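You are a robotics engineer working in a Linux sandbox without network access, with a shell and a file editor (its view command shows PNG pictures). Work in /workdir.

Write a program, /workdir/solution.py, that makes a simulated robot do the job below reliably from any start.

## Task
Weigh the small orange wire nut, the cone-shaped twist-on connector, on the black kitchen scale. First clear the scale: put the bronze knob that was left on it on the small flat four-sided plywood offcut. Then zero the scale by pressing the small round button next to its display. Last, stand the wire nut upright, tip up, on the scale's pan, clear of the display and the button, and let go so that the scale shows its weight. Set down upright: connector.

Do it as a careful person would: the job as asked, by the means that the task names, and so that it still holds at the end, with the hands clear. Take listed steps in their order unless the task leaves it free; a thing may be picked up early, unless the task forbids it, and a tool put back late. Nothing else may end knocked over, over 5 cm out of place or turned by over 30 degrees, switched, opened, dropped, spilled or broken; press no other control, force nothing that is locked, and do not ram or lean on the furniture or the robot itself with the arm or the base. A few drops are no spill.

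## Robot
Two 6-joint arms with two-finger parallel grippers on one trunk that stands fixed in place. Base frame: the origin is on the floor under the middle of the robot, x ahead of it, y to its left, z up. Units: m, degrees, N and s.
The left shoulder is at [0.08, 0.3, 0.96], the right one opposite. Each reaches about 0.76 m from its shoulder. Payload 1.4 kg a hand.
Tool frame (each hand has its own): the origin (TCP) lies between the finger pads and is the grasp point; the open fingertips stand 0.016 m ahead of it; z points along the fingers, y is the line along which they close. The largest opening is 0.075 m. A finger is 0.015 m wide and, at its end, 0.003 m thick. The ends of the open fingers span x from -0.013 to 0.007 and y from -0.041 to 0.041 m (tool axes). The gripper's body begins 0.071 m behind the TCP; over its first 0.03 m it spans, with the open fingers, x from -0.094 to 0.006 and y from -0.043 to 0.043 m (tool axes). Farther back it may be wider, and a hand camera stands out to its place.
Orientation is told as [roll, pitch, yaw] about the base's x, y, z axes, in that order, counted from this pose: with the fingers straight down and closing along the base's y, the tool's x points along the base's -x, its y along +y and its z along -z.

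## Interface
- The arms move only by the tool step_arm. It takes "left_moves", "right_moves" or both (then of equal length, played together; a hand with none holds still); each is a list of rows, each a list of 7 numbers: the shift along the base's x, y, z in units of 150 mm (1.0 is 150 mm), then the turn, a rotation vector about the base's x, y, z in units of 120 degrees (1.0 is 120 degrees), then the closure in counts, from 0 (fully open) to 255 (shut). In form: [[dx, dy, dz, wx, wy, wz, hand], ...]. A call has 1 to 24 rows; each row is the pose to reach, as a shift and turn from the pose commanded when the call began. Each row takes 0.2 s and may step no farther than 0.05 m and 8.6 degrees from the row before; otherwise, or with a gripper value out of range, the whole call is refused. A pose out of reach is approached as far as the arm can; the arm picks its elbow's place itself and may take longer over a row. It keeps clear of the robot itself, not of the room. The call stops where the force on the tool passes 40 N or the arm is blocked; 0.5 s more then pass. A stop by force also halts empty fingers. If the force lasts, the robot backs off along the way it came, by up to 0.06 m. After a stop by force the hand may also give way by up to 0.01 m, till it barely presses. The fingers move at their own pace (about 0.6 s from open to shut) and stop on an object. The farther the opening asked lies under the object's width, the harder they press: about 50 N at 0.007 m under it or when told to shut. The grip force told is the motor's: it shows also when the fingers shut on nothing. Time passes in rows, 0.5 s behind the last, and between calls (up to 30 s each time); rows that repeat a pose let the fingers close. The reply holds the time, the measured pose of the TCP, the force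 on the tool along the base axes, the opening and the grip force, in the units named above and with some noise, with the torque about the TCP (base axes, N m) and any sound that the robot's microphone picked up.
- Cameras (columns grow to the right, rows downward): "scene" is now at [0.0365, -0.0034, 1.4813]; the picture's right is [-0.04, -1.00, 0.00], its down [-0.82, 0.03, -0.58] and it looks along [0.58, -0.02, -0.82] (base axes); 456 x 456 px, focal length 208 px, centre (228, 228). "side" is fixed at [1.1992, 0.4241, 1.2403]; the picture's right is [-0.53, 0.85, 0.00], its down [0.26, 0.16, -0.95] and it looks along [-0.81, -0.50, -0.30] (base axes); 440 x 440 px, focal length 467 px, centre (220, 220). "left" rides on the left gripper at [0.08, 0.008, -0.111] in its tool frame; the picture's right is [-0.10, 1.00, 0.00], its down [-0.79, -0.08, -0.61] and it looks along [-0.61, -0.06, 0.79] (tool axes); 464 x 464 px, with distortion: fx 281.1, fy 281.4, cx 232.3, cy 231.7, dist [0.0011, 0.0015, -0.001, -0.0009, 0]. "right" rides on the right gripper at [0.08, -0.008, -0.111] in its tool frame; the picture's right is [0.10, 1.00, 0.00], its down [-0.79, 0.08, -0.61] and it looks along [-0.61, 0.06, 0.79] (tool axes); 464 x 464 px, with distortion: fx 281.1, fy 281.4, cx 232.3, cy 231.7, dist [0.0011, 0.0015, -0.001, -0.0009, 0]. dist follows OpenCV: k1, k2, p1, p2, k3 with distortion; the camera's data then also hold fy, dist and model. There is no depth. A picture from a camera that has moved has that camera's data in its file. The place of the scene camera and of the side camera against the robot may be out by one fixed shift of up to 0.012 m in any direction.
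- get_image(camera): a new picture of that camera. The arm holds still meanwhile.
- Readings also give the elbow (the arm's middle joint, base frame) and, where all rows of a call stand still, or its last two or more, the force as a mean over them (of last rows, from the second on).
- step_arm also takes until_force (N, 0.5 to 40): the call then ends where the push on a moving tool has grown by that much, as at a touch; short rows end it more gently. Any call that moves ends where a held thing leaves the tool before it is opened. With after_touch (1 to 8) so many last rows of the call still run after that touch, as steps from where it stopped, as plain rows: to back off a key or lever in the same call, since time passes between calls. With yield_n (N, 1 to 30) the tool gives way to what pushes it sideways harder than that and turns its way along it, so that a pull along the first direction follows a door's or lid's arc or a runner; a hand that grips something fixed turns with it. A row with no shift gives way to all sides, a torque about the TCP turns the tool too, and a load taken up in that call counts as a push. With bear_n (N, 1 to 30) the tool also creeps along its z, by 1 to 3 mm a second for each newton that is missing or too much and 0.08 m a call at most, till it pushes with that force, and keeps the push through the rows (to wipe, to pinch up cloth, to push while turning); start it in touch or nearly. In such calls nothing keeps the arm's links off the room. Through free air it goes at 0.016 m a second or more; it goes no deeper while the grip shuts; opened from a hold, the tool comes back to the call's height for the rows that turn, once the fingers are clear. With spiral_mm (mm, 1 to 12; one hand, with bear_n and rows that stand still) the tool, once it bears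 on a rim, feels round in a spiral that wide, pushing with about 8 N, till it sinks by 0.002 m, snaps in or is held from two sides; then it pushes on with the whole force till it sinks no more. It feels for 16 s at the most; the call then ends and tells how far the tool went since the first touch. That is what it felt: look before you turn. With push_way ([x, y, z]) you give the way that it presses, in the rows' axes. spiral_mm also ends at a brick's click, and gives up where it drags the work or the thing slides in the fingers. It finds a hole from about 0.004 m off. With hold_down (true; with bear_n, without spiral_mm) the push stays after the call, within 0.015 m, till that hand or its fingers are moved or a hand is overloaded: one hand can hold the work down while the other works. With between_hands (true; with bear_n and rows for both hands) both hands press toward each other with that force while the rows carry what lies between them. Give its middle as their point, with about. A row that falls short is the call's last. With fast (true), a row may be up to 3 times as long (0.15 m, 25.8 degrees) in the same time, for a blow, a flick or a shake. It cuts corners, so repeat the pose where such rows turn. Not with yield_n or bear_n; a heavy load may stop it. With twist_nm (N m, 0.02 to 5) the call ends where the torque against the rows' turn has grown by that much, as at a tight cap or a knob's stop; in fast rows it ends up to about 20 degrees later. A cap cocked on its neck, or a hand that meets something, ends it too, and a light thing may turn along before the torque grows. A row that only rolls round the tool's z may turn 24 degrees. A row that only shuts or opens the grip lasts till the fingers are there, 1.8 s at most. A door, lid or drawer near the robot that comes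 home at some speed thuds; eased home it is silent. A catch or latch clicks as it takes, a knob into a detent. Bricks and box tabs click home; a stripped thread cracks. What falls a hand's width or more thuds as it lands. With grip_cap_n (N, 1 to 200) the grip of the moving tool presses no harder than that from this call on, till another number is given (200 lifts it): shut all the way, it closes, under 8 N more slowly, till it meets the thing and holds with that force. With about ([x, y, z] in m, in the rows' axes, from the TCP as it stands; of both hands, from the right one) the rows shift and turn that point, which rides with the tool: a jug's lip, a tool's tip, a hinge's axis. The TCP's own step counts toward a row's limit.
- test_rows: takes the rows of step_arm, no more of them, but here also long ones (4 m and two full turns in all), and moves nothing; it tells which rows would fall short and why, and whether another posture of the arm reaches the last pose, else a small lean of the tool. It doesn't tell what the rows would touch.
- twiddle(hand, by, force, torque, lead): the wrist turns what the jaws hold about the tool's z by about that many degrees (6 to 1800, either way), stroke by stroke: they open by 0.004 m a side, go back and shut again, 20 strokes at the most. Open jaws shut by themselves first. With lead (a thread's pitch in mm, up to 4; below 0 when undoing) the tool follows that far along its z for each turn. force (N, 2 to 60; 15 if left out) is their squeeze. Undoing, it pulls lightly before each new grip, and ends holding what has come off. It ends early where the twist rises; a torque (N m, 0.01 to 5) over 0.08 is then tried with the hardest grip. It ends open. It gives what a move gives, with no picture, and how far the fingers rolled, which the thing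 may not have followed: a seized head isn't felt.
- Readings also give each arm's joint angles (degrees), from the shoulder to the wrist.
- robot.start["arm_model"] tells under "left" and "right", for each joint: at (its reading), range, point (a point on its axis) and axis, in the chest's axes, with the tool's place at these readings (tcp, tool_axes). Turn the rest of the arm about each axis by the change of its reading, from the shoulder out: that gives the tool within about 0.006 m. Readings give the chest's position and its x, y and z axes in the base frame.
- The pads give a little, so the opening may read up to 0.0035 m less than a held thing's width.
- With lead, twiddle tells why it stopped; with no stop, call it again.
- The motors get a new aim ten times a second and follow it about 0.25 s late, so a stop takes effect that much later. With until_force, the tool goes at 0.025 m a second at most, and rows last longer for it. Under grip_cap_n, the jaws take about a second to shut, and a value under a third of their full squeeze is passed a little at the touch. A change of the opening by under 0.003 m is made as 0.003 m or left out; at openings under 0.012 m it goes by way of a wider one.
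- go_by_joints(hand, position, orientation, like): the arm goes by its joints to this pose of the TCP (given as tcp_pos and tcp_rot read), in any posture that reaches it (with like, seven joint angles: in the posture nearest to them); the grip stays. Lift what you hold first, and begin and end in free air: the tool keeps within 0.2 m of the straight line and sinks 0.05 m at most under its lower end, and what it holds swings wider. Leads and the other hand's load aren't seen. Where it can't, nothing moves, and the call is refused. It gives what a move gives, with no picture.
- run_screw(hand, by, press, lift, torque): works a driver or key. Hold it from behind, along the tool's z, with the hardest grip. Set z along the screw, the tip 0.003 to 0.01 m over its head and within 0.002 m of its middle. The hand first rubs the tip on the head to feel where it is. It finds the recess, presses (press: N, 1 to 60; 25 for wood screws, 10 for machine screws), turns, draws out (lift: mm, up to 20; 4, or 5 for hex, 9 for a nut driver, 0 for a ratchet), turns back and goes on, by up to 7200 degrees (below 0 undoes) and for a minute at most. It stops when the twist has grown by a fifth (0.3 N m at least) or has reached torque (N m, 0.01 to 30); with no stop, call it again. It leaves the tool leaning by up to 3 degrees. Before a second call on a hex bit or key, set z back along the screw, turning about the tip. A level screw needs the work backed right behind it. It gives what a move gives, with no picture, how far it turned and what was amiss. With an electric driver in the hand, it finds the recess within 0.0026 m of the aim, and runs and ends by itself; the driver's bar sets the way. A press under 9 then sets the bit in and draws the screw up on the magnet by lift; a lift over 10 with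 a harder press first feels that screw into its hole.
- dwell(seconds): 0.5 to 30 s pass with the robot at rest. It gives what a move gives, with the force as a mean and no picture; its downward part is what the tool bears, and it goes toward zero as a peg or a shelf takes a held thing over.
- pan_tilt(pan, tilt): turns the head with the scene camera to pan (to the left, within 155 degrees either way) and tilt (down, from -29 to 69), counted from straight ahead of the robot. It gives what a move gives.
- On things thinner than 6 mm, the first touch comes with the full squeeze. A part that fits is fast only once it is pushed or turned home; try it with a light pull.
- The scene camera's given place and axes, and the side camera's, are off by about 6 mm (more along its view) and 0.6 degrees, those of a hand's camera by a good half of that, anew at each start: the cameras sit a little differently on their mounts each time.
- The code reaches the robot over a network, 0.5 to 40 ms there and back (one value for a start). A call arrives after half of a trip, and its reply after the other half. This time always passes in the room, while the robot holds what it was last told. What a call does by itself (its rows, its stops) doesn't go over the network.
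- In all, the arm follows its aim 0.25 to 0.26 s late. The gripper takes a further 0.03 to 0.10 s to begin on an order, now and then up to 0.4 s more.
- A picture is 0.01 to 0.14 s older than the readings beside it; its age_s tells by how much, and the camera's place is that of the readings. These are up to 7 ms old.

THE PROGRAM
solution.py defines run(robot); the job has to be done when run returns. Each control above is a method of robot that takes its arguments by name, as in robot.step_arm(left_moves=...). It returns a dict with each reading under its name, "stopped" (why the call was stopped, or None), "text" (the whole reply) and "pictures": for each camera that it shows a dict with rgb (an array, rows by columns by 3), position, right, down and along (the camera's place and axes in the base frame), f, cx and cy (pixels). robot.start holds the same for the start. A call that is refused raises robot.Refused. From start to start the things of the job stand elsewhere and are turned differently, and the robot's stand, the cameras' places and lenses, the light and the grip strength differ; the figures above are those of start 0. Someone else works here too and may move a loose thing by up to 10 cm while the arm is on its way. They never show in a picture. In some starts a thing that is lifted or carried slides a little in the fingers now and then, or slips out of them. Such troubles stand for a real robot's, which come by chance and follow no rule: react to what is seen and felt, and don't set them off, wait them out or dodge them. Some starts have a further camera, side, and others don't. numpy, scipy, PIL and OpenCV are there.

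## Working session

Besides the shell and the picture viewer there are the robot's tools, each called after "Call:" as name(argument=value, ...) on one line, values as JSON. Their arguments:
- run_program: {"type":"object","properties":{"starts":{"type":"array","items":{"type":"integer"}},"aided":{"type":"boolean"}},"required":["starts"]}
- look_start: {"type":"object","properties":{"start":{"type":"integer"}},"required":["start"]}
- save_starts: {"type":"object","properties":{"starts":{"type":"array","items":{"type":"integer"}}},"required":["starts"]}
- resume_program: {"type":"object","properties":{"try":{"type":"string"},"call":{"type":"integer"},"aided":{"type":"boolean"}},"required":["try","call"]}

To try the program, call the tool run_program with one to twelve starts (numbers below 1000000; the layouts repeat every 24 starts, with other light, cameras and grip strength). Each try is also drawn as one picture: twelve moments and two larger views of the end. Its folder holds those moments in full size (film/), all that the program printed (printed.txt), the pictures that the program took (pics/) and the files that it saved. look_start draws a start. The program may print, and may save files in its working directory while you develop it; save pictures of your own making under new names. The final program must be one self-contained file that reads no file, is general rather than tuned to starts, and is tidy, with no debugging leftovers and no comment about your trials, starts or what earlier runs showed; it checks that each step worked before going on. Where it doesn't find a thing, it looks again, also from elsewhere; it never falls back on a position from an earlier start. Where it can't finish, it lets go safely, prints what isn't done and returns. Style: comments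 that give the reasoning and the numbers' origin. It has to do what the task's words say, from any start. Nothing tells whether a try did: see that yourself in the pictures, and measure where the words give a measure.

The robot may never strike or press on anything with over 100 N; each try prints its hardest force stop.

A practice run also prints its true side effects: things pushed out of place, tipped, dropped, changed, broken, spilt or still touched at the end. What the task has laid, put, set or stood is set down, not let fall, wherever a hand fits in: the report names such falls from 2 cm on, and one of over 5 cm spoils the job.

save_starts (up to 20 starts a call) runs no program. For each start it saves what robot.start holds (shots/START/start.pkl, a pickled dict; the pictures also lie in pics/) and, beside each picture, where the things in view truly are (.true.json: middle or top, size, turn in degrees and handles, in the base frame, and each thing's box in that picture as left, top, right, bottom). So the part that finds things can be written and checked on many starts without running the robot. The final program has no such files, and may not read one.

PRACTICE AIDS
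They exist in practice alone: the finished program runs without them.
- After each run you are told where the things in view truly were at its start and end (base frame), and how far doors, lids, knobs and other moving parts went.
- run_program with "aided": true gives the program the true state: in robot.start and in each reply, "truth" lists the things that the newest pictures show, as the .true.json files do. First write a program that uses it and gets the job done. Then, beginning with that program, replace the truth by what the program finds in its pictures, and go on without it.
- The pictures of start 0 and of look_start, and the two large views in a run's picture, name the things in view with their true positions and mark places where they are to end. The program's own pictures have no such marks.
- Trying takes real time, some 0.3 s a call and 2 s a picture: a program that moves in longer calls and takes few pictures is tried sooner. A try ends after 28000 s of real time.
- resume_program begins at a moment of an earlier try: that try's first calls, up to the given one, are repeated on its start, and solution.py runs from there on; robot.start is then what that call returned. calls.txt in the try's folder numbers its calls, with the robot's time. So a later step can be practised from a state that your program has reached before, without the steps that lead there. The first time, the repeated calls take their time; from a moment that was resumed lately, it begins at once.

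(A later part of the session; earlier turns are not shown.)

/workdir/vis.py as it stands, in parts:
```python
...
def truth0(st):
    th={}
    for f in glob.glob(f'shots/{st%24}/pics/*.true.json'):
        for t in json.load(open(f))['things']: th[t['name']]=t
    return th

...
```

```bash
cd /workdir; cat src/d_arm.py; cat dev.py; cat exp0.py
```

```text
# ---------------------------------------------------------------- one arm

FINGERS_DOWN = np.diag([-1.0, 1.0, -1.0])       # the tool's axes at roll, pitch and yaw 0
FULL_GAP = 75 * MM
# One finger's corners in tool axes, with y counted outward from its pad: a wedge, measured in the hand picture.
FINGER = np.array([(7, 0, 16), (7, 3, 16), (-4, 0, 16), (7, 6, -10), (7, 27, -65), (7, 0, -70), (-45, 0, -50)]) * MM
FINGER_APEX = np.array([6.5, 39, 15.5]) * MM    # the open finger's outermost point, as its camera sees it
# How far each joint trails its aim (degrees), measured with slow sweeps to and fro.
FRICTION = np.array([0.2, 0.75, 0.3, 0.25, 0.3, 0.3])
# What the readings may be off by: an offset of each joint (radians) and a shift of the shoulder, which
# last, and a wobble of the tool (backlash, flex), which changes with each move.
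LASTING = np.r_[np.radians([1.5, 1.5, 1.5, 2, 2, 2]), 12 * MM, 12 * MM, 12 * MM]
WOBBLE = np.r_[1.5 * MM, 2.5 * MM, 2 * MM, np.radians([0.4, 0.3, 0.4])]


class Arm:
    """Moves one hand. Poses are true ones, in the scale's world; self.error turns them into readings."""

    def __init__(self, robot, side):
        self.robot, self.side, self.sign = robot, side, 1 if side == "left" else -1
        model = robot.start["arm_model"][side]
        chest = np.array(robot.start["chest position"])
        self.used = [i for i, axis in enumerate(model["axis"]) if np.linalg.norm(axis) > 0.5]
        self.rest = np.array(model["at"], float)[self.used]
        self.limits = np.array(model["range"], float)[self.used].T + [[3], [-3]]
        self.pivots = np.array(model["point"])[self.used] + chest
        self.hinges = unit(np.array(model["axis"], float)[self.used])
        self.rest_pose = np.array(model["tcp"]) + chest, Rotation.from_matrix(np.array(model["tool_axes"]).T).as_matrix()
        self.error, self.doubt = np.zeros(15), np.diag(np.r_[LASTING, WOBBLE]) ** 2
        # The camera as the manual gives it: tipped by 37.8 degrees toward the fingers, 5.6 degrees askew.
        self.lens = np.array([80.4, 8 * self.sign, -110.5]) * MM
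        self.lens_axes = about_z(5.6 * self.sign) @ turn([0, np.radians(-37.8), 0]) @ about_z(90)
        self.lens_true = self.lens
        self.aim, self.aim_joints, self.closure = None, None, 0
        self.absorb(robot.start)

    # -- kinematics

    def forward(self, joints):
        """Position and axes of the tool at these joint angles, and the Jacobian (per radian)."""
        axes, shift, pivots, hinges = np.eye(3), np.zeros(3), [], []
        for pivot, hinge, angle in zip(self.pivots, self.hinges, np.radians(joints - self.rest)):
            pivots.append(axes @ pivot + shift)
            hinges.append(axes @ hinge)
            axes = axes @ turn(hinge * angle)
            shift = pivots[-1] - axes @ pivot
        position = axes @ self.rest_pose[0] + shift
        return position, axes @ self.rest_pose[1], np.c_[np.cross(hinges, position - np.array(pivots)), hinges].T

    def inverse(self, position, axes, joints, offset=0.0):
        """Joint angles within their limits for which joints + offset give this pose, and the miss in metres."""
        lever = np.array([1, 1, 1, 0.1, 0.1, 0.1])      # a radian counts as 0.1 m
        for _ in range(40):
            here, here_axes, jacobian = self.forward(joints + offset)
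            miss, jacobian = np.r_[position - here, turn_between(here_axes, axes)] * lever, jacobian * lever[:, None]
            if np.linalg.norm(miss) < 0.03 * MM:
                break
            step = np.degrees(jacobian.T @ np.linalg.solve(jacobian @ jacobian.T + 2e-5 * np.eye(6), miss))
            joints = np.clip(joints + step / max(1, np.abs(step).max() / 15), *self.limits)
        return joints, np.linalg.norm(miss)

    def joints_for(self, position, axes, seed=None):
        """Joint readings at which the tool truly has this pose, and the miss."""
        return self.inverse(position - self.error[6:9] - self.error[9:12], turn(-self.error[12:]) @ axes,
                            self.rest if seed is None else seed, np.degrees(self.error[:6]))

    def pose(self):
        position, axes, _ = self.forward(self.joints + np.degrees(self.error[:6]))
        return position + self.error[6:9] + self.error[9:12], turn(self.error[12:]) @ axes

    def facing(self, point, pitch, roll=0.0, swing=0.0):
        """Tool axes that point away from the shoulder toward a point, pitched up from straight down."""
        dx, dy = (point - self.pivots[0])[:2]
        heading = np.degrees(np.arctan2(dy, dx)) + swing
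        return about_z(heading) @ turn([0, -np.radians(pitch), 0]) @ FINGERS_DOWN @ about_z(roll)

    # -- moving

    def absorb(self, reply):
        """Take over the readings. The TCP is given more finely than the joints, so they are solved from it."""
        position = np.array(reply[self.side + "_tcp_pos"], float)
        axes = Rotation.from_euler("xyz", reply[self.side + "_tcp_rot"], degrees=True).as_matrix() @ FINGERS_DOWN
        self.joints = self.inverse(position, axes, np.array(reply[self.side + "_joint angles"], float)[self.used])[0]
        self.gap = reply[self.side + "_finger_gap"]
        self.reply = reply

    def anchor(self, joints):
        """Go by the joints, which also makes the commanded pose known; rows only count from it."""
        position, axes, _ = self.forward(joints)
        like = np.zeros(7)
        like[self.used] = joints
        angles = Rotation.from_matrix(axes @ FINGERS_DOWN).as_euler("xyz", degrees=True)
        self.absorb(self.robot.go_by_joints(hand=self.side, position=position.tolist(), orientation=angles.tolist(),
                                            like=like.tolist()))
        self.aim, self.aim_joints = (position, axes), joints

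    def play(self, path, **options):
        """Command a list of joint angles as rows. Returns False if the robot cut the call short."""
        poses = [self.aim]
        for joints in path:
            position, axes = self.forward(joints)[:2]
            shift, spin = position - poses[-1][0], turn_between(poses[-1][1], axes)
            parts = int(max(np.linalg.norm(shift) / 0.045, np.degrees(np.linalg.norm(spin)) / 8)) + 1
            poses += [(position - shift * i / parts, turn(-spin * i / parts) @ axes) for i in range(parts)[::-1]]
        for first in range(1, len(poses), 24):
            chunk = poses[first:first + 24]
            rows = [[*((position - self.aim[0]) / 0.15).tolist(),
                     *(np.degrees(turn_between(self.aim[1], axes)) / 120).tolist(), self.closure]
                    for position, axes in chunk]
            self.absorb(self.robot.step_arm(**{self.side + "_moves": rows}, **options))
            self.aim = chunk[-1]
            if self.reply["stopped"]:
                self.anchor(self.joints)
                return False
        self.aim_joints = path[-1]
        return True

    def move(self, position, axes, step=0.02):
        """Go straight to a pose, step metres a row, with each joint aimed ahead by its friction."""
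        start, start_axes = self.pose()
        shift, spin = position - start, turn_between(start_axes, axes)
        count = int(max(np.linalg.norm(shift) / step, np.linalg.norm(spin) / (5 * step))) + 1
        joints, lead, path = self.joints, self.aim_joints - self.joints, []
        if count > 2:
            lead = np.clip(lead, -1.3 * FRICTION, 1.3 * FRICTION)
        for share in np.arange(1, count + 1) / count:
            following = self.joints_for(start + share * shift, turn(share * spin) @ start_axes, joints)[0]
            way = np.sign(following - joints) * (np.abs(following - joints) > 0.03)
            lead = np.where(way == 0, lead, way * np.maximum(way * lead, 0.85 * FRICTION))
            joints = following
            path.append(joints + lead)
        return self.play(path + path[-1:])

    def reach(self, position, axes, step=0.02, within=1.5 * MM, tries=6):
        """Move, and correct till the readings are there. A joint that sticks is aimed farther each time."""
        for _ in range(tries):
            if not self.move(position, axes, step):
                return False
            if np.linalg.norm(self.pose()[0] - position) < within:
                break
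        return True

    def grip(self, gap, force=20):
        self.closure = int(round(255 * (1 - gap / FULL_GAP)))
        self.play([self.aim_joints] * 4, grip_cap_n=force)

    # -- seeing

    def calibrate_lens(self, shot):
        """The camera sits some millimetres off its mount; the two open fingertips in its picture tell by how much."""
        view = View(shot)
        warm = view.rgb[..., 0] - 0.6 * view.rgb[..., 2]
        apexes = FINGER_APEX * np.array([[1, -1, 1], [1, 1, 1]])
        rays = []
        for column, row in np.round(view.project(apexes, self.lens, self.lens_axes)).astype(int):
            patch = warm[row - 35:row + 65, column - 32:column + 32]
            dark = cv2.resize(patch, None, fx=4, fy=4, interpolation=cv2.INTER_CUBIC) < (
                np.percentile(patch, 5) + np.median(patch[:20])) / 2
            labels = ndimage.label(dark)[0]
            rows, columns = np.nonzero(labels == np.bincount(labels[-1], dark[-1]).argmax())
            tip = (columns[rows < rows.min() + 8].mean() + 0.5) / 4 - 0.5, rows.min() / 4 - 0.5
            rays.append(self.lens_axes @ view.rays(np.add(tip, (column - 32, row - 35)))[0])
        lengths = np.linalg.lstsq(np.c_[-rays[0], rays[1]], apexes[1] - apexes[0], rcond=None)[0]
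        lens = np.mean(apexes - lengths[:, None] * rays, axis=0)
        if np.linalg.norm(lens - self.lens) < 20 * MM:
            self.lens_true = lens

    def fingers(self, gap):
        """The corners of both fingers in tool axes."""
        return [(FINGER + [0, gap / 2, 0]) * [1, sign, 1] for sign in (1, -1)]

    def place_camera(self, view):
        position, axes = self.pose()
        view.eye, view.axes = position + axes @ self.lens_true, axes @ self.lens_axes

    def look(self, scale, lost=False):
        """A hand picture, with the arm's error brought up to date from the scale's outline in it."""
        view = View(self.robot.get_image(camera=self.side)["pictures"][self.side])
        read_axes = view.axes @ self.lens_axes.T
        self.joints = self.inverse(view.eye - read_axes @ self.lens, read_axes, self.joints)[0]
        hidden = np.zeros_like(view.free)
        for corners in self.fingers(self.gap):
            pixels = np.round(view.project(corners, self.lens_true, self.lens_axes)).astype(np.int32)
            cv2.fillConvexPoly(hidden, cv2.convexHull(pixels), 1)
        hidden[int(view.centre[1] + 0.3 * view.focal[1]):] = 1     # the gripper's body
        view.free[cv2.dilate(hidden, np.ones((9, 9), np.uint8)) > 0] = 0

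        fade = np.r_[np.ones(9), np.full(6, 0.7)]
        self.error = self.error * fade
        self.doubt = self.doubt * np.outer(fade, fade) + np.diag(np.r_[0.02 * LASTING, 0.7 * WOBBLE]) ** 2
        self.place_camera(view)
        position, _, jacobian = self.forward(self.joints + np.degrees(self.error[:6]))
        effect = np.c_[jacobian, np.eye(6, 3), np.eye(6)]           # of the errors on the tool's pose ...
        effect[:3] += np.cross(effect[3:].T, view.eye - position).T  # ... and so on the camera's
        spread = effect @ self.doubt @ effect.T
        change, remaining, view.match, view.seen = fit_camera(view, scale, spread, lost)
        if view.match > 0.4 and view.seen > 15 and view.eye[2] > scale.top[2] + 15 * MM:
            gain = self.doubt @ effect.T @ np.linalg.inv(spread)
            self.error = self.error + gain @ change
            self.doubt = self.doubt - gain @ (spread - remaining) @ gain.T
            self.place_camera(view)
        return view




# ======================= development only =======================
import pickle as _pk, time as _tm
np.set_printoptions(suppress=True,linewidth=220,precision=1)
_LOG=[];_F=open('dev.txt','w')
def log(*a): print(*a,file=_F,flush=True)
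class _Spy:
    def __init__(s,r): s._r=r;s.start=r.start;s.Refused=r.Refused;s.n=0;s.truth={}
    def __getattr__(s,name):
        f=getattr(s._r,name)
        def g(**k):
            r=f(**k);s.n+=1
            for t in r.get('truth') or []: s.truth[t['name']]=t
            snd=[l for l in r['text'].split('\n') if any(w in l.lower() for w in('sound','heard','short','reach','microph','left the','slip'))]
            if r.get('stopped') or snd: log('  !! call',s.n,name,r.get('stopped'),snd)
            if name=='get_image':_LOG.append(dict(n=s.n,cam=k['camera'],shot=r['pictures'][k['camera']],truth=r.get('truth'),marks=[]))
            return r
        return g
_look=Arm.look
def _look2(s,scale,lost=False):
    v=_look(s,scale,lost);p,a=s.pose();pr,ar,_=s.forward(s.joints)
    _LOG[-1].update(eye=v.eye,axes=v.axes,free=np.packbits(v.free),tool=(p,a),gap=s.gap,scale=(scale.top,scale.yaw))
    _LOG[-1]['marks'].append(v.project(np.concatenate([o.points for o in scale_outlines(scale,v.eye)])))
    log('look',s.robot.n,s.side,'tcp',p*1e3,'corr',(p-pr)*1e3,np.degrees(turn_between(ar,a)),'m %.2f n %d'%(v.match,v.seen),'gap %.1f'%(s.gap*1e3))
    return v
Arm.look=_look2
_E=[];_move=Arm.move
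def _move2(s,p,a,*x,**k):
    r=_move(s,p,a,*x,**k);_E.append(np.round((s.pose()[0]-p)*1e3).astype(int));return r
Arm.move=_move2
_reach=Arm.reach
def _reach2(s,p,a,*x,**k):
    n=s.robot.n;_E.clear();r=_reach(s,p,a,*x,**k);q,b=s.pose()
    log('reach',s.robot.n,s.side,p*1e3,'err',*_E,'elbow %.0f'%s.joints[2],'Fz',s.reply[s.side+'_contact_force'][2],'gap %.1f'%(s.gap*1e3));return r
Arm.reach=_reach2
def mark(view,profile,foot,axis=UP,tag=''):
    _LOG[-1]['marks'].append(view.project(foot+turned_outline(profile,foot,axis,view.eye).points))
_run=run
def run(robot):
    t=_tm.time()
    try: _run(_Spy(robot))
    finally: _pk.dump(_LOG,open('log.pkl','wb'));log('cpu',_tm.process_time(),'wall',_tm.time()-t)
HOLD=np.array([0,0,6])*MM
def fits(arm,p,a,elbow=25):
    q,m=arm.joints_for(p,a);return m<.5*MM and q[2]>=elbow
def viewpoint(arm,t,back,up,least=30):
    for pitch in range(least,75,3):
        a=arm.facing(t,pitch);p=t-back*unit(a[:,2]*[1,1,0])+up*UP
        if fits(arm,p,a):return p,a
def pitch_for(arm,pts,least=35):
    for pitch in range(least,70):
        if all(fits(arm,t-arm.facing(t,pitch)@HOLD,arm.facing(t,pitch),25) for t in pts):return pitch
def pick(arm,scale,prof,foot,h,pitch,cuef):
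    for back,up in((.04,.035),(.012,.015),(0,0),(0,0)):
        a=arm.facing(foot,pitch);p=foot+h*UP-a@HOLD-back*unit(a[:,2]*[1,1,0])+up*UP
        arm.reach(p,a,step=.015,within=1.5*MM if back==0 else 4*MM)
        v=arm.look(scale);f,m=track_turned(v,prof,UP,foot,.012,cuef(v));mark(v,prof,f)
        p,a=arm.pose();log('  thing',f*1e3,'d',(f-foot)*1e3,'m %.2f'%m,'in tool',a.T@(f+h*UP-p)*1e3,'cam h',(v.eye-f)[2]*1e3)
        foot=f
    arm.grip(0);log('gap',arm.gap,arm.reply[arm.side+'_finger_force'])
    p,a=arm.pose();return foot,a.T@(foot-p)
def held(arm,scale,prof,off,cuef):
    v=arm.look(scale);p,a=arm.pose();f,m=track_turned(v,prof,UP,p+a@off,.008,cuef(v));mark(v,prof,f)
    log('  held',a.T@(f-p)*1e3,'was',off*1e3,'m %.2f'%m,'foot',f*1e3);return v,a.T@(f-p)
def carry(arm,scale,prof,foot,off,goal,pitch,cuef):
    z=scale.top[2]+.016
    a=arm.facing(foot,pitch);arm.reach(np.r_[foot[:2],z]-a@off,a,step=.008,within=3*MM)
    v,off=held(arm,scale,prof,off,cuef)
    n=int(np.linalg.norm(goal-foot)/.06)+1
    for i in range(1,n+1):
        t=foot+(goal-foot)*i/n;a=arm.facing(t,pitch);arm.reach(np.r_[t[:2],z]-a@off,a,step=.012,within=5*MM)
    v,off=held(arm,scale,prof,off,cuef)
    arm.reach(goal-a@off+.004*UP,a,step=.006,within=2*MM)
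    v,off=held(arm,scale,prof,off,cuef)
    arm.reach(goal-a@off-.002*UP,a,step=.004,tries=3)
    v,off=held(arm,scale,prof,off,cuef)
    arm.grip(.04)
    v=arm.look(scale);f,m=track_turned(v,prof,UP,goal,.01,cuef(v));mark(v,prof,f);log('  set',f*1e3,m)
    p,a=arm.pose();arm.reach(p-.06*a[:,2],a,within=.01)
    v=arm.look(scale);f,m=track_turned(v,prof,UP,goal,.01,cuef(v));mark(v,prof,f);log('  set',f*1e3,m)
def park(arm):
    p=np.array([.42,.47*arm.sign,1.05]);arm.reach(p,arm.facing(p,25),step=.035,within=1)
def setup(robot):
    arms=Arm(robot,'left'),Arm(robot,'right')
    for a in arms:
        a.calibrate_lens(robot.start['pictures'][a.side]);p=a.pose()[0]+[-.01,0,.1]
        a.anchor(a.joints_for(p,a.facing(p,10))[0]);park(a);log('lens',(a.lens_true-a.lens)*1e3)
    robot.pan_tilt(pan=0,tilt=45)
    v=View(robot.get_image(camera='scene')['pictures']['scene'])
    scale=find_scale(v);offcut=offcut_guesses(v,scale)[0];nut=nut_guesses(v,scale)[0]
    log('scale',scale.top*1e3,scale.yaw,'offcut',offcut.top*1e3,offcut.yaw,'nut',nut*1e3)
    return arms,scale,offcut,nut
def findknob(v,scale):
    cue=colour_cue(v)
    F=[fit_turned(v,KNOB,UP,f,(.005,.005,.002),cue) for f in search_turned(v,KNOB,UP,scale.to_world(grid(.1,.075,.002)),1.5*cv2.GaussianBlur(cue,(0,0),1))[:5]]
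    knob,m=max(F,key=lambda f:f[1]);log('knob',knob*1e3,[round(float(f[1]),2) for f in F]);mark(v,KNOB,knob);return knob
```

```bash
cd /workdir; cat exp2.py; echo ------; cat exp3.py; echo ------; cat show.py; echo -----; cat lib.py; ls runs; python - <<'E'
import json
t=json.load(open('shots/0/pics/000_scene.true.json')) if __import__('os').path.exists('shots/0/pics/000_scene.true.json') else None
print(json.dumps(t)[:2500])
E
ls shots/0 shots/0/pics
```

```text
def run(robot):
    (L,R),scale,offcut,nut=setup(robot)
    L.reach(*viewpoint(L,scale.top,.16,.14),step=.03,within=.01);v=L.look(scale,True)
    L.grip(.02);bench=scale.top[2]-.018
    T=scale.to_world(np.array([-.015,.062,0]))
    for pitch,roll in((62,0),(72,0),(80,0),(72,35),(72,-35),(78,55),(78,-55)):
        a=L.facing(T,pitch,roll);ch=(a@L.lens_true)[2]
        p=np.r_[T[:2],bench+.04-ch]
        L.reach(p+.03*UP,a,within=.01);L.reach(p,a,within=.003);L.look(scale)
        q0=L.joints;zs=[]
        for d in range(4,44,4):
            if p[2]-d*MM<scale.top[2]+.012:break
            L.play([L.joints_for(p-d*MM*UP,a,q0)[0]+[0,.65,.2,-.2,0,0]]*1);pp,aa=L.pose();zs.append(((pp+aa@L.lens_true)[2]-bench)*1e3)
        v=L.look(scale);pp,aa=L.pose()
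        log('RES',pitch,roll,np.array(zs),'cam',(v.eye[2]-bench)*1e3,'tcp',(pp[2]-bench)*1e3,'up in tool',aa[2].round(3).tolist(),'eye rel',scale.to_local(v.eye)*1e3)
        L.reach(p+.03*UP,a,within=.01)
    robot.get_image(camera='side')
------
def tilted(arm,t,pitch,beta):
    return arm.facing(t,pitch,np.degrees(np.arcsin(np.sin(np.radians(beta))/np.sin(np.radians(pitch)))))
def servo(arm,scale,prof,foot,h,a,cuef,hold=HOLD,side=0):
    for back,up in((.035,.02),(0,0),(0,0)):
        p=foot+h*UP-a@hold-back*unit(a[:,2]*[1,1,0])+up*UP
        arm.reach(p,a,step=.012,within=1.5*MM if back==0 else 4*MM)
        v=arm.look(scale);f,m=track_turned(v,prof,UP,foot,.008,cuef(v));mark(v,prof,f)
        p,b=arm.pose();log('  thing',f*1e3,'d',(f-foot)*1e3,'m %.2f'%m,'in tool',b.T@(f+h*UP-p)*1e3,'cam h',(v.eye-f)[2]*1e3)
        foot=f
    return foot
def run(robot):
    (L,R),scale,offcut,nut=setup(robot)
    for pitch,beta,h in((55,0,.027),(55,0,.02),(63,-25,.027),(67,-40,.027),(73,-55,.027),(78,-70,None)):
        L.reach(*viewpoint(L,scale.top,.14,.12),step=.03,within=.01);v=L.look(scale,pitch==55 and h>.025);knob=findknob(v,scale)
        L.grip(.034 if h else 0);a=tilted(L,knob,pitch,beta);log('TRY',pitch,beta,h)
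        if h is None:
            hold=np.array([0,0,8])*MM
            knob=servo(L,scale,KNOB,knob,.04,a,colour_cue,hold)
            p=knob+.024*UP-a@hold;L.reach(p,a,step=.004,tries=2);L.look(scale);d=unit(a[:,2]*[1,1,0])
            for k in(1,2):L.move(p-.02*k*d,a,step=.004);log('drag',(L.pose()[0]-p)*1e3);L.look(scale)
        else:
            knob=servo(L,scale,KNOB,knob,h,a,colour_cue);p=L.pose()[0]
            L.grip(0);log('GAP',L.gap);L.look(scale)
            L.reach(p+.012*UP,a,step=.005,within=.003);log('GAP',L.gap);L.look(scale)
            L.reach(p,a,step=.005,tries=3);L.grip(.034)
        p=L.pose()[0];L.reach(p-.04*a[:,2]+.015*UP,a,within=.01)
    L.reach(*viewpoint(L,scale.top,.14,.12),step=.03,within=.01);v=L.look(scale);knob=findknob(v,scale)
------
import sys,pickle,numpy as np,cv2
from vis import tile
# show.py rundir cols size [call numbers...]   (hand pictures upright, middle part)
L=pickle.load(open(sys.argv[1]+'/log.pkl','rb'));cols=int(sys.argv[2]);size=int(sys.argv[3]);want=[int(a) for a in sys.argv[4:] if a.isdigit()];full='full' in sys.argv;raw='raw' in sys.argv;zoom='zoom' in sys.argv
ims=[]
for d in L:
    if want and d['n'] not in want:continue
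    if not want and d['cam']=='scene':continue
    rgb=d['shot']['rgb'];hand=d['cam'] in('left','right')
    w=rgb.shape[0] if full or not hand else 150 if zoom else 300;c=np.array([232,(190 if zoom else 150) if hand and not full else 232]);s=size/w;g=-1 if hand else 1
    M=np.array([[g*s,0,size/2-g*s*c[0]],[0,g*s,size/2-g*s*c[1]]])
    im=cv2.warpAffine((255*(rgb/255.)**.8).astype(np.uint8),M,(size,size),flags=cv2.INTER_CUBIC)
    for k,m in enumerate([] if raw else d['marks']):
        for p in m@M[:,:2].T+M[:,2]:
            if abs(p).max()<3e3:cv2.circle(im,tuple(np.round(p).astype(int)),0,(0,255,0) if k==0 else (0,255,255),-1)
    cv2.putText(im,str(d['n']),(3,14),0,.5,(255,255,0));ims.append(im)
tile(ims,'/workdir/v/m.png',cols)
-----
import pickle,time,sys,glob
for _f in sorted(glob.glob('/workdir/src/[a-y]_*.py')):exec(compile(open(_f).read(),_f,'exec'))
from vis import truth,tile,free_mask,truth0
np.set_printoptions(suppress=True,linewidth=200,precision=1)
003_start0
004_start0
004_start13
004_start18
004_start3
004_start7
005_start1
005_start4
006_start0
007_start4
008_start13
{"time_s": 0.0, "things": [{"name": "bronze cabinet knob", "centre": [0.658, 0.044, 0.911], "size": [0.032, 0.032, 0.027], "yaw": 164.0, "tilt": 0, "foot_top_z": [0.898, 0.925], "box": [203, 174, 211, 183]}, {"name": "plywood offcut", "centre": [0.658, -0.272, 0.889], "size": [0.1, 0.075, 0.018], "yaw": 1.0, "tilt": 0, "foot_top_z": [0.88, 0.898], "box": [278, 170, 298, 191]}, {"name": "kitchen scale tare button", "centre": [0.564, -0.055, 0.899], "handles": [[0.564, -0.055, 0.901]], "moves": "slides", "axis": [0.0, 0.0, -1.0], "now": -0.0, "shut_open": [0.0, 0.002]}, {"name": "wire connector", "centre": [0.701, 0.257, 0.892], "size": [0.016, 0.016, 0.025], "yaw": 124.0, "tilt": 0, "foot_top_z":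 [0.88, 0.905]}, {"name": "kitchen scale pan", "top": [0.668, 0.0, 0.898], "size": [0.146, 0.14], "yaw": -90.0}, {"name": "shelf support clip", "centre": [0.66, 0.26, 0.886], "size": [0.028, 0.02, 0.012], "yaw": 90.0, "tilt": 0, "foot_top_z": [0.88, 0.892]}, {"name": "kitchen scale", "centre": [0.65, 0.0, 0.889], "size": [0.17, 0.22, 0.018], "yaw": -90.0, "tilt": 0, "foot_top_z": [0.88, 0.898], "box": [196, 163, 242, 204]}, {"name": "cedar shim", "centre": [0.71, -0.58, 0.883], "size": [0.2, 0.034, 0.007], "yaw": 88.0, "tilt": 0, "foot_top_z": [0.88, 0.887]}, {"name": "third hinge screw", "centre": [0.83, 0.356, 0.912], "moves": "slides", "axis": [0.0, 0.0, -1.0], "now": 0.0, "shut_open": [0.0, 0.014]}, {"name": "cedar shim", "centre": [0.76, -0.58, 0.883], "size": [0.2, 0.034, 0.007], "yaw": 93.0, "tilt": 0, "foot_top_z": [0.88, 0.887]}]}
shots/0:
pics
start.pkl

shots/0/pics:
000_left.json
000_left.png
000_left.true.json
000_right.json
000_right.png
000_right.true.json
000_scene.json
000_scene.png
000_scene.true.json
000_side.json
000_side.png
000_side.true.json
```

```bash
cd /workdir; cat vis.py mont.py; python - <<'E'
import pickle
p=pickle.load(open('poses.pkl','rb'));print(type(p),len(p)); print(p[0] if isinstance(p,list) else list(p.items())[0])
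p=pickle.load(open('scenes.pkl','rb'));print(type(p),len(p))
E
```

```text
import numpy as np, cv2, pickle, glob
from scipy.spatial.transform import Rotation as Rot
from scipy import ndimage as ndi
R0=np.diag([-1.,1,-1])
def rv(v): return Rot.from_rotvec(v).as_matrix()
def rd(r,h): return np.array(r[h+'_tcp_pos']),Rot.from_euler('xyz',r[h+'_tcp_rot'],degrees=True).as_matrix()@R0
class Cam:
    def __init__(s,p):
        s.rgb=p['rgb'];s.c=np.array(p['position'],float)
        s.R=Rot.from_matrix(np.array([p['right'],p['down'],p['along']]).T).as_matrix()
        s.f=np.array([p['f'],p.get('fy',p['f'])]);s.pp=np.array([p['cx'],p['cy']]);s.k=np.array(p.get('dist',np.zeros(5)))
    def proj(s,P,R=None,c=None):
        R=s.R if R is None else R;c=s.c if c is None else c
        q=(P-c)@R; z=np.maximum(q[...,2],1e-3); x=q[...,0]/z;y=q[...,1]/z
        r2=np.minimum(x*x+y*y,3);k1,k2,p1,p2,k3=s.k;g=1+k1*r2+k2*r2*r2
        xx=np.clip(x,-2,2);yy=np.clip(y,-2,2)
        return np.stack([x*g+2*p1*xx*yy+p2*(r2+2*xx*xx),y*g+p1*(r2+2*yy*yy)+2*p2*xx*yy],-1)*s.f+s.pp-.5
    def ray(s,uv,R=None):
        R=s.R if R is None else R
        K=np.array([[s.f[0],0,s.pp[0]-.5],[0,s.f[1],s.pp[1]-.5],[0,0,1]])
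        n=cv2.undistortPoints(np.array(uv,float).reshape(-1,1,2),K,s.k.astype(float)).reshape(-1,2)
        return np.c_[n,np.ones(len(n))]@R.T
def samp(img,uv):
    return ndi.map_coordinates(img,[uv[...,1],uv[...,0]],order=1,mode='nearest')
def rrect(hx,hy,r,ds):
    P=[];N=[]
    for k,(sx,sy) in enumerate(((1,1),(-1,1),(-1,-1),(1,-1))):
        c=np.array([sx*(hx-r),sy*(hy-r)])
        if r>0:
            for a in (np.arange(6)+.5)/6*np.pi/2+k*np.pi/2:
                n=np.array([np.cos(a),np.sin(a)]);P.append(c+r*n);N.append(n)
        a=(k+1)*np.pi/2;n=np.array([np.cos(a),np.sin(a)]);t=np.array([-n[1],n[0]])
        L=2*((hx-r) if k%2==0 else (hy-r))
        for u in (np.arange(ds[k%2])+.5)/ds[k%2]:
            P.append(c+r*n+t*L*(u if r>0 else .06+.88*u));N.append(n)
    return np.array(P),np.array(N)
PAR=dict(r=.016,t=.006,dx=-.086,dy=0,dhx=.014,dhy=.03,br=.009,hx=.11,hy=.085,bias=0.)
def scale_model(S,c,par=PAR):
    P,N=rrect(par['hx'],par['hy'],par['r'],(24,18))
    P=np.c_[P,np.zeros(len(P))]+S;N=np.c_[N,np.zeros(len(N))]
    near=((c-P)*N).sum(1)>0
    P[near,2]-=par['t']
    D,M=rrect(par['dhx'],par['dhy'],0,(6,12))
    D=np.c_[D+[par['dx'],par['dy']],np.zeros(len(D))]+S;M=np.c_[M,np.zeros(len(M))]
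    kind=np.r_[near*1,np.full(len(D),2)]
    return np.r_[P,D],np.r_[N,-M],kind
def img_normals(cam,P,N,R,c):
    T=np.cross(N,[0,0,1.])
    u=cam.proj(P,R,c);t=cam.proj(P+1e-4*T,R,c)-u;o=cam.proj(P+1e-4*N,R,c)-u
    n=np.c_[t[:,1],-t[:,0]];n/=np.linalg.norm(n,axis=1)[:,None]+1e-12
    n*=np.sign((n*o).sum(1))[:,None]
    return u,n
def edges(g,u,n,L):
    s=np.arange(-L-1,L+1.01,.5);t=np.c_[-n[:,1],n[:,0]]
    pr=sum(samp(g,u[:,None]+s[None,:,None]*n[:,None]+k*t[:,None]) for k in(-1,0,1))/3
    d=(pr[:,2:]-pr[:,:-2]);s=s[1:-1]
    i=np.argmax(d[:,1:-1],1)+1;a=np.arange(len(u))
    y0,y1,y2=d[a,i-1],d[a,i],d[a,i+1]
    ok=(y1>=y0)&(y1>=y2)
    off=s[i]+.5*np.clip(.5*(y0-y2)/np.minimum(y0-2*y1+y2,-1e-6),-1,1)
    return off,np.where(ok,y1,0)
def grip_mask(ims):
    a=np.array([cv2.GaussianBlur(i.astype(np.float32).max(2),(0,0),1) for i in ims])
    m=(np.median(a,0)<95)
    m[:170]=0
    return m
def free_mask(h):
    m=np.ones((464,464),np.uint8)
    polys={'right':[[(150,172),(165,180),(158,330),(305,330),(292,190),(312,188),(450,335),(464,464),(0,464),(0,310)]],
           'left':[[(150,197),(170,197),(172,345),(315,345),(300,185),(320,183),(464,330),(464,464),(0,464),(15,345)]]}
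    cv2.fillPoly(m,[np.array(p) for p in polys[h]],0)
    m=cv2.erode(m,np.ones((13,13),np.uint8));m[:4]=0;m[:,:4]=0;m[:,-4:]=0
    return m
def inside(m,u):
    i=np.clip(np.round(u),0,len(m)-1).astype(int);return m[i[...,1],i[...,0]]>0
def fit_scale(cam,S,mask,R=None,c=None,par=PAR,coarse=True,sig=(.1,.03)):
    g=cv2.GaussianBlur(cam.rgb[...,0].astype(np.float32),(0,0),.7)
    R=cam.R if R is None else R;c=cam.c if c is None else c
    Rp,cp=R,c
    if coarse:
        gb=cv2.GaussianBlur(g,(0,0),2.5);P,N,k=scale_model(S,c,par);best=(-1e9,)
        for roll in np.radians(np.arange(-6,6.1,2)):
            Rr=R@rv([0,0,roll]);u,n=img_normals(cam,P,N,Rr,c)
            A=np.radians(np.arange(-9,9.1,.6));W=np.array([[a,b,0] for a in A for b in A])
            Rs=Rr@Rot.from_rotvec(W).as_matrix()
            U=np.array([cam.proj(P,r,c) for r in Rs])
            sc=(np.clip(samp(gb,U+4*n)-samp(gb,U-4*n),-40,50)*inside(mask,U)).sum(1)
            if sc.max()>best[0]:best=(sc.max(),Rs[sc.argmax()])
        R=best[1]
    for L in (12,10,8,6,4,3,2,2):
        P,N,k=scale_model(S,c,par);u,n=img_normals(cam,P,N,R,c)
        off,st=edges(g,u,n,L);ok=inside(mask,u)&(st>6)
        tgt=u+off[:,None]*n
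        for it in range(3):
            u=cam.proj(P,R,c);e=((tgt-u)*n).sum(1)-par['bias']
            J=np.array([((cam.proj(P,rv(d[:3])@R,c+d[3:])-u)*n).sum(1)/1e-5 for d in np.eye(6)*1e-5]).T
            w=ok/(1+(e/(L/4))**2)/1.0**2
            pr=np.r_[Rot.from_matrix(Rp@R.T).as_rotvec(),cp-c];Wp=np.repeat(1/np.array(sig)**2,3)
            H=J.T@(J*w[:,None])+np.diag(Wp)
            d=np.linalg.solve(H,J.T@(w*e)+Wp*pr);R=rv(d[:3])@R;c=c+d[3:]
    vis=inside(mask,u)
    return dict(R=R,c=c,ok=ok,tgt=tgt,n=n,e=e,k=k,u=u,good=(ok&(abs(e)<1)).sum(),vis=vis.sum(),cov=np.linalg.inv(H))
def draw(cam,f,z=2):
    im=cv2.resize(cam.rgb,None,fx=z,fy=z,interpolation=cv2.INTER_CUBIC).copy()
    for u,o,e in zip(f['u'],f['ok'],f['e']):
        if np.abs(u).max()<1e3: cv2.circle(im,tuple(np.round((u+.5)*z-.5).astype(int)),1,(0,255,0) if o and abs(e)<1 else (255,0,0),-1)
    return im[::-1,::-1]
def tile(ims,out,cols):
    h,w=ims[0].shape[:2];rows=-(-len(ims)//cols);W=np.zeros((rows*h,cols*w,3),np.uint8)
    for i,m in enumerate(ims):W[i//cols*h:i//cols*h+h,i%cols*w:i%cols*w+w]=m
    cv2.imwrite(out,W[...,::-1])
def truth(r,n):
    for t in r['truth']:
        if t['name']==n:return t
import json
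def truth0(st):
    th={}
    for f in glob.glob(f'shots/{st%24}/pics/*.true.json'):
        for t in json.load(open(f))['things']: th[t['name']]=t
    return th

def _mount():
    s=pickle.load(open('shots/0/start.pkl','rb'));M={}
    for h in('left','right'):
        p,R=rd(s,h);cam=Cam(s['pictures'][h]);M[h]=(R.T@cam.R,R.T@(cam.c-p))
    return M
MOUNT=_mount()
def tcp(cam,h):
    R=cam.R@MOUNT[h][0].T;return cam.c-R@MOUNT[h][1],R
import sys
from PIL import Image, ImageDraw
def mont(files,out,cols=4,size=464,label=True):
    rows=(len(files)+cols-1)//cols
    W=Image.new('RGB',(cols*size,rows*size))
    for i,f in enumerate(files):
        im=Image.open(f).convert('RGB').resize((size,size),Image.BICUBIC)
        if ('_left' in f or '_right' in f) : im=im.rotate(180)
        if label: ImageDraw.Draw(im).text((3,3),f.replace('runs/','').replace('pics/',''),fill=(255,255,0))
        W.paste(im,((i%cols)*size,(i//cols)*size))
    W.save(out)
if __name__=='__main__':
    mont(sys.argv[3:],'v/m.png',int(sys.argv[1]),int(sys.argv[2]))
<class 'dict'> 140
((0, 1), (array([ 0.41347179, -0.14966361,  1.11524193]), array([[-0.43786962,  0.21044214,  0.87406195],
       [ 0.89902694,  0.1074186 ,  0.4245136 ],
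       [-0.00455496,  0.97168686, -0.23622849]])))
<class 'list'> 45
```

```bash
cd /workdir; python - <<'E'
from lib import *
for st in range(24):
    t=truth0(st)
    def g(n): 
        x=t.get(n); return None if x is None else np.array(x.get('centre',x.get('top')))
    s=g('kitchen scale');k=g('bronze cabinet knob');o=g('plywood offcut');n=g('wire connector')
    r=lambda p,sg:np.hypot(p[0]-.06,p[1]-.3*sg)-.02
    others=[(nm,x['centre'][:2],x.get('size')) for nm,x in t.items() if nm not in('kitchen scale','bronze cabinet knob','plywood offcut','wire connector','kitchen scale pan','kitchen scale tare button') and 'centre' in x and 'size' in x and (np.linalg.norm(np.array(x['centre'][:2])-o[:2])<.16 or np.linalg.norm(np.array(x['centre'][:2])-n[:2])<.1)]
    print(st,'S',s[:2]*1e3,t['kitchen scale']['yaw'],'K',(k-s)[:2]*1e3,'R%.3f L%.3f'%(r(k,-1),r(k,1)),'O',o[:2]*1e3,t['plywood offcut']['yaw'],'R%.3f L%.3f'%(r(o,-1),r(o,1)),'N',n[:2]*1e3,'L%.3f'%r(n,1),[(a[:8],np.round(np.array(b)*1e3).astype(int).tolist()) for a,b,c in others])
E
cat runs/006_start0/dev.txt | cut -c1-170 | head -70
```

```text
0 S [650.   0.] -90.0 K [ 8. 44.] R0.670 L0.630 O [ 658. -272.] 1.0 R0.579 L0.808 N [701. 257.] L0.622 [('shelf su', [660, 260])]
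1 S [650.   0.] -90.0 K [-47. -51.] R0.577 L0.627 O [ 502. -206.] 90.0 R0.432 L0.652 N [616. 125.] L0.563 []
2 S [650. -50.] -90.0 K [ 23. -48.] R0.625 L0.711 O [ 603. -370.] -153.0 R0.527 L0.842 N [670. 265.] L0.591 [('shelf su', [660, 210])]
3 S [650. 100.] -90.0 K [-44. -55.] R0.626 L0.583 O [ 653. -107.] 23.0 R0.604 L0.699 N [731. 212.] L0.657 []
4 S [650.   0.] -90.0 K [-28.  -5.] R0.615 L0.619 O [ 672. -175.] 57.0 R0.605 L0.755 N [738. 182.] L0.668 []
5 S [650.  50.] -90.0 K [89. -7.] R0.741 L0.706 O [ 516. -138.] 63.0 R0.464 L0.612 N [724. 332.] L0.645 [('shelf su', [660, 310])]
6 S [650.   0.] -90.0 K [-54.  60.] R0.626 L0.567 O [ 572. -261.] -148.0 R0.493 L0.740 N [598. 109.] L0.551 []
7 S [650.  50.] -90.0 K [-26.  14.] R0.651 L0.591 O [ 648. -114.] 140.0 R0.597 L0.699 N [715. 241.] L0.638 [('shelf su', [660, 310])]
8 S [650.  50.] -90.0 K [-33. -10.] R0.633 L0.595 O [ 604. -146.] -142.0 R0.545 L0.683 N [712. 249.] L0.634 [('shelf su', [660, 310])]
9 S [650.  50.] -90.0 K [-32.   9.] R0.644 L0.588 O [ 577. -156.] -112.0 R0.517 L0.669 N [698. 226.] L0.622 [('shelf su', [660, 310])]
10 S [650.   0.] -90.0 K [-19.  12.] R0.631 L0.620 O [ 694. -235.] -95.0 R0.617 L0.810 N [643. 171.] L0.577 [('shelf su', [660, 260])]
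11 S [650.   0.] -90.0 K [32. 68.] R0.703 L0.644 O [ 644. -237.] -53.0 R0.567 L0.773 N [648. 130.] L0.592 []
12 S [650.  50.] -90.0 K [-31. -54.] R0.613 L0.616 O [ 598. -257.] 96.0 R0.520 L0.754 N [614. 156.] L0.552 []
13 S [650.   0.] -90.0 K [ 28. -37.] R0.652 L0.684 O [ 682. -168.] -113.0 R0.616 L0.758 N [645. 222.] L0.570 [('shelf su', [660, 260])]
14 S [650. -50.] -90.0 K [ 6. 12.] R0.631 L0.665 O [ 571. -350.] -160.0 R0.493 L0.807 N [722. 247.] L0.644 [('shelf su', [660, 210])]
15 S [650.  50.] -90.0 K [ 10. -26.] R0.662 L0.640 O [ 577. -161.] 127.0 R0.515 L0.673 N [655. 230.] L0.579 [('shelf su', [660, 310])]
16 S [ 650. -100.] -90.0 K [-31.   4.] R0.575 L0.665 O [ 680. -265.] 49.0 R0.601 L0.819 N [699.  97.] L0.650 [('shelf su', [660, 160])]
17 S [700.  50.] -90.0 K [ 65. -27.] R0.755 L0.737 O [ 630. -139.] 123.0 R0.572 L0.699 N [794. 314.] L0.714 [('shelf su', [710, 310])]
18 S [650. -50.] -90.0 K [23. 42.] R0.659 L0.666 O [ 545. -218.] -109.0 R0.472 L0.690 N [586.  95.] L0.545 []
19 S [650.  50.] -90.0 K [-27. -43.] R0.621 L0.615 O [ 543. -188.] -82.0 R0.476 L0.667 N [580. 301.] L0.500 [('shelf su', [660, 310])]
20 S [650.  50.] -90.0 K [-35.  41.] R0.659 L0.573 O [ 668. -202.] -23.0 R0.596 L0.768 N [569. 209.] L0.497 []
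21 S [650.  50.] -90.0 K [15. 14.] R0.686 L0.629 O [ 676. -165.] 136.0 R0.611 L0.752 N [625. 325.] L0.546 [('shelf su', [660, 310])]
22 S [650.   0.] -90.0 K [-12.  -8.] R0.628 L0.635 O [ 609. -262.] 9.0 R0.530 L0.766 N [642. 186.] L0.573 [('shelf su', [660, 260])]
23 S [650.   0.] -90.0 K [ 18. -34.] R0.644 L0.674 O [ 519. -236.] 10.0 R0.443 L0.686 N [614. 158.] L0.552 []
reach 2 left [ 420.  470. 1050.] calls 1 err [-0.9  0.2 -3.2] [-0.1  0.5 -0. ] q [-25.3  16.7  70.8  68.1  90.1  -0.1] F [-3.6, -2.4, -2.2] gap 75.0
lens [-0.6 -1.3  5.2]
reach 4 right [ 420. -470. 1050.] calls 1 err [ 0.6 -0.5 -2.6] [0.1 0.4 0.1] q [-25.3  17.   70.2  68.2  90.1  -0.1] F [-0.4, 1.0, -0.1] gap 75.0
lens [-4.1  1.7  3.4]
scale [659.1   9.3 914.3] -0.05392589445674115 offcut [ 665.9 -264.8  914.3] 0.09285289746964698 nut [710.  270.  896.3] truth {'name': 'kitchen scale', 'centre': [0.65, 
reach 7 right [ 516.9  -64.1 1054.3] calls 1 err [-0.8  0.4  1.1] [-0.2  0.   0.1] q [27.4 44.9 26.7 75.5 90.2 -0.1] F [2.7, 2.4, 2.0] gap 75.0
look 8 right tcp [ 519.   -58.2 1075.3] corr [ 4.8  6.5 19.9] [ 2.8  0.6 -3.1] m 0.75 n 164 gap 75.0
knob [668.2  54.3 914.5] [np.float64(0.53), np.float64(0.34), np.float64(0.36), np.float64(0.27), np.float64(0.27)]
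pitch 58
reach 10 right [629.2  31.6 979.7] calls 1 err [-1.5 -0.8  0.6] [-0.3  0.4 -0.2] q [30.5 48.9 56.2 18.1 90.7 -3.7] F [-2.4, -1.0, 1.2] gap 44.7
look 11 right tcp [624.2  27.4 976.7] corr [ 5.9  3.3 18. ] [ 3.4  1.2 -1.9] m 0.55 n 78 gap 44.7
  thing [674.8  47.3 921.9] d [ 6.6 -7.   7.4] m 0.19 in tool [-5.7 -8.1 60.3] cam h 48.236537518856146
reach 12 right [659.9  38.9 967.1] calls 1 err [ 0.2  0.9 -1.2] [-0.2  0.1  0.3] q [30.  62.8 33.  26.9 90.7 -4.1] F [-11.2, -6.1, -0.3] gap 44.7
look 13 right tcp [657.2  40.9 965.8] corr [ 5.1  4.9 18.7] [ 3.5  1.3 -1.9] m 0.49 n 57 gap 44.7
  thing [673.5  49.9 923.7] d [-1.3  2.6  1.8] m 0.30 in tool [ 2.9 -0.2 23.8] cam h 34.828572827844795
reach 19 right [669.1  47.4 953.9] calls 6 err [-0.9  1.  -2.4] [-0.3  0.2 -0.1] q [30.1 71.4 19.6 31.9 90.9 -4. ] F [-3.9, -3.4, -0.3] gap 44.7
look 20 right tcp [668.1  45.8 950.1] corr [ 7.2  3.1 17.8] [ 3.2  1.4 -1.8] m 0.42 n 57 gap 44.7
  thing [664.1  58.8 925.1] d [-9.4  8.9  1.4] m 0.33 in tool [-3.3 13.3  1.4] cam h 18.330990144536983
reach 26 right [659.7  56.2 955.3] calls 6 err [-0.3 -1.9 -0.2] [-0.   0.2  0. ] q [31.  65.2 31.  26.4 90.6 -3.7] F [2.1, 1.2, -0.6] gap 44.7
look 27 right tcp [656.1  55.8 953.5] corr [ 5.7  5.2 16.6] [ 3.3  1.5 -1.8] m 0.49 n 62 gap 44.7
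  thing [666.4  57.9 932.4] d [ 2.3 -0.9  7.3] m 0.31 in tool [-10.4  -3.5   5.2] cam h 13.664371872266546
gap 0.0 35.3
reach 29 right [658.5  57.4 960. ] calls 1 err [-1.4  1.1  2.3] [ 0.2 -0.1  0.2] q [31.3 65.3 29.2 27.6 90.8 -3.7] F [-5.6, -2.7, -0.9] gap 0.0
look 30 right tcp [656.1  56.4 962.8] corr [ 6.4  4.1 17.5] [ 3.4  1.6 -1.7] m 0.47 n 53 gap 0.0
  held [24.4  3.1 22.9] was [21.4 -3.6 21.7] m 0.25 foot [660.2  62.6 930. ]
reach 31 right [661.9  -1.6 963.2] calls 1 err [ 0.4 -0.6 -3.1] [-0.1  0.4  0.3] q [26.5 54.2 50.6 17.9 90.2 -4.2] F [13.8, 6.9, 1.0] gap 0.0
reach 32 right [661.4 -55.1 963.2] calls 1 err [-0.7 -0.4 -0.5] [-0.2  0.2  0. ] q [22.4 46.8 63.4 12.4 90.5 -4.2] F [11.2, 4.7, 1.3] gap 0.0
reach 33 right [ 660.9 -108.5  963.2] calls 1 err [-0.9 -0.2 -0.7] [ 0.2 -0.  -0.1] q [17.8 41.8 72.5  8.  90.3 -3.9] F [5.9, 2.3, 0.8] gap 0.0
reach 34 right [ 660.5 -161.8  963.2] calls 1 err [-1.3  0.6 -2.5] [-0.3  0.1  0.2] q [13.1 38.5 78.2  5.8 90.3 -4.4] F [6.5, 1.3, 0.4] gap 0.0
reach 35 right [ 660.  -215.1  963.2] calls 1 err [ 1.  -0.5 -2.6] [-0.1  0.1 -0.1] q [ 8.  36.7 81.3  4.4 90.4 -4.3] F [5.3, 1.8, -1.2] gap 0.0
reach 36 right [ 659.6 -268.3  963.2] calls 1 err [-0.7  1.3 -0.4] [0.3 0.1 0.1] q [ 3.  35.1 83.4  3.8 90.  -4. ] F [1.8, 0.9, -1.0] gap 0.0
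look 37 right tcp [ 656.7 -267.6  962.7] corr [ 4.4  4.7 17.2] [ 3.7 -0.2 -1.7] m 0.39 n 9 gap 0.0
  held [28.6  6.9 24.1] was [24.4  3.1 22.9] m 0.12 foot [ 661.5 -260.2  925.7]
reach 41 right [ 661.  -272.   955.4] calls 4 err [ 0.6 -0.9  0.8] [ 0.  -0.1 -0.1] q [ 2.4 36.  83.6  2.6 89.8 -4.4] F [-1.4, -1.2, -2.1] gap 0.0
look 42 right tcp [ 659.6 -273.5  955.8] corr [ 4.4  4.6 17.3] [ 3.6 -0.2 -1.7] m 0.17 n 6 gap 0.0
  held [30.8  5.8 25.3] was [28.6  6.9 24.1] m 0.13 foot [ 664.4 -267.4  916.3]
reach 45 right [ 661.2 -270.8  951.9] calls 3 err [-2.  -0.2 -2.7] [ 0.   0.6 -0.1] q [ 2.6 36.3 84.4  2.3 90.  -4.2] F [4.2, 0.2, -0.7] gap 0.0
look 46 right tcp [ 657.3 -271.5  948.6] corr [ 4.4  4.6 17.4] [ 3.6 -0.2 -1.8] m 0.19 n 8 gap 0.0
  held [25.5  4.4 24.2] was [30.8  5.8 25.3] m 0.17 foot [ 663.8 -266.6  914. ]
look 48 right tcp [ 657.3 -271.6  948.6] corr [ 4.3  4.6 17.4] [ 3.6 -0.2 -1.8] m 0.20 n 8 gap 39.9
  set [ 667.2 -269.3  914.2] 0.14260624883791945
reach 49 right [ 606.8 -274.4  980.9] calls 1 err [ 1.1 -0.2  1.3] [ 0.2 -0.4 -0.2] q [ 2.4 23.1 97.1  2.4 89.9 -4.1] F [4.7, 0.7, -0.3] gap 39.9
look 50 right tcp [ 605.9 -275.5  981.8] corr [ 4.1  5.2 17.1] [ 3.6 -0.2 -1.8] m 0.34 n 22 gap 39.9
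  set [ 662.9 -255.7  907.8] 0.12368524748282647
pitch 32
reach 52 right [569.2 -47.5 973.6] calls 1 err [-1.2  0.1 -0.7] [ 0.1  0.  -0.1] q [26.7 51.2 39.2 57.9 90.8 -3.8] F [-7.9, -4.3, -2.4] gap 0.0
look 53 right tcp [566.5 -48.9 974.3] corr [ 5.9  5.  18.9] [ 2.9  0.8 -3.3] m 0.67 n 142 gap 0.0
reach 57 right [569.2 -47.5 948.6] calls 4 err [ 0.4 -1.2  0.7] [ 0.1 -0.  -0.1] q [26.6 49.8 47.7 51.  90.8 -4. ] F [2.4, 0.8, 1.3] gap 0.0
look 58 right tcp [566.5 -47.7 947.9] corr [ 4.9  6.9 18.1] [ 2.8  0.8 -3.1] m 0.63 n 137 gap 0.0
  !! call 59 step_arm None ['heard: click']
reach 61 right [569.2 -47.5 938.6] calls 3 err [-0.2  0.   0.3] [-0.1  0.1  0.1] q [26.6 49.8 49.8 49.1 90.9 -4.1] F [-1.9, -0.9, -2.0] gap 0.0
look 62 right tcp [566.6 -48.  938.1] corr [ 4.5  7.2 17.7] [ 2.9  0.9 -3. ] m 0.64 n 135 gap 0.0
  !! call 63 step_arm None ['heard: click']
press 0 [-0.4  1.  -0.2] [3.3, 2.3, 3.4] ['t: 73.9', 'left_tcp_pos: [0.4203, 0.4714, 1.0481]']
press 3 [-0.4  1.  -0.7] [4.3, 3.8, 3.9] ['t: 74.9', 'left_tcp_pos: [0.4203, 0.4714, 1.0481]']
look 65 right tcp [567.1 -47.9 933.4] corr [ 4.8  6.8 18.3] [ 2.9  0.9 -3. ] m 0.63 n 133 gap 0.0
press 6 [ 0.   0.7 -0.1] [5.5, 3.1, 6.3] ['t: 75.8', 'left_tcp_pos: [0.4204, 0.4714, 1.0481]']
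press 10 [-0.2  0.8 -0.2] [2.8, 1.8, 5.7] ['t: 76.8', 'left_tcp_pos: [0.4204, 0.4714, 1.0481]']
look 68 right tcp [566.9 -48.  933.4] corr [ 4.9  6.2 18.6] [ 2.9  0.9 -3. ] m 0.62 n 135 gap 0.0
press 15 [-0.3  0.4 -0.3] [2.3, 2.0, 8.0] ['t: 77.8', 'left_tcp_pos: [0.4204, 0.4714, 1.0481]']
press 20 [-0.5  0.4 -1. ] [3.7, 2.6, 9.4] ['t: 78.7', 'left_tcp_pos: [0.4204, 0.4714, 1.0481]']
press 26 [-0.7  0.7 -1.2] [1.9, 1.2, 10.8] ['t: 79.6', 'left_tcp_pos: [0.4204, 0.4715, 1.0481]']
look 72 right tcp [566.7 -48.2 933.1] corr [ 5.   5.7 19.4] [ 3.  1. -3.] m 0.62 n 135 gap 0.0
reach 73 right [539.2 -47.5 983.6] calls 1 err [ 0.9  1.  -1. ] [ 0.1 -0.2  0.1] q [28.3 42.1 53.7 52.5 92.  -2.7] F [-1.0, -1.5, -3.0] gap 0.0
look 74 right tcp [538.1 -48.  981.7] corr [ 4.7  5.4 18.5] [ 2.9  0.9 -3.1] m 0.67 n 140 gap 0.0
reach 75 right [ 420. -470. 1050.] calls 1 err [-0.4 -0.7 -2. ] [-0.1  0.  -0. ] q [-25.7  15.3  76.4  63.6  90.9  -4.7] F [-4.4, 2.9, -2.6] gap 0.0
reach 76 left [ 515.1   79.2 1054.3] calls 1 err [ 0.6 -1.1  0.2] [-0.1 -0.2  0. ] q [26.  39.6 36.6 70.5 90.1  0.1] F [-6.2, 4.3, -4.4] gap 75.0
look 77 left tcp [ 521.1   95.8 1066.3] corr [ 5.  17.8 11.8] [ 1.7  1.7 -0.4] m 0.83 n 164 gap 75.0
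pitch 46
reach 79 left [640.1 273.2 986.3] calls 1 err [-1.  -0.4  0.8] [0.2 0.4 0.2] q [ 4.4 36.7 67.1 28.4 90.9  2.1] F [-3.6, 0.7, 0.7] gap 35.1
```

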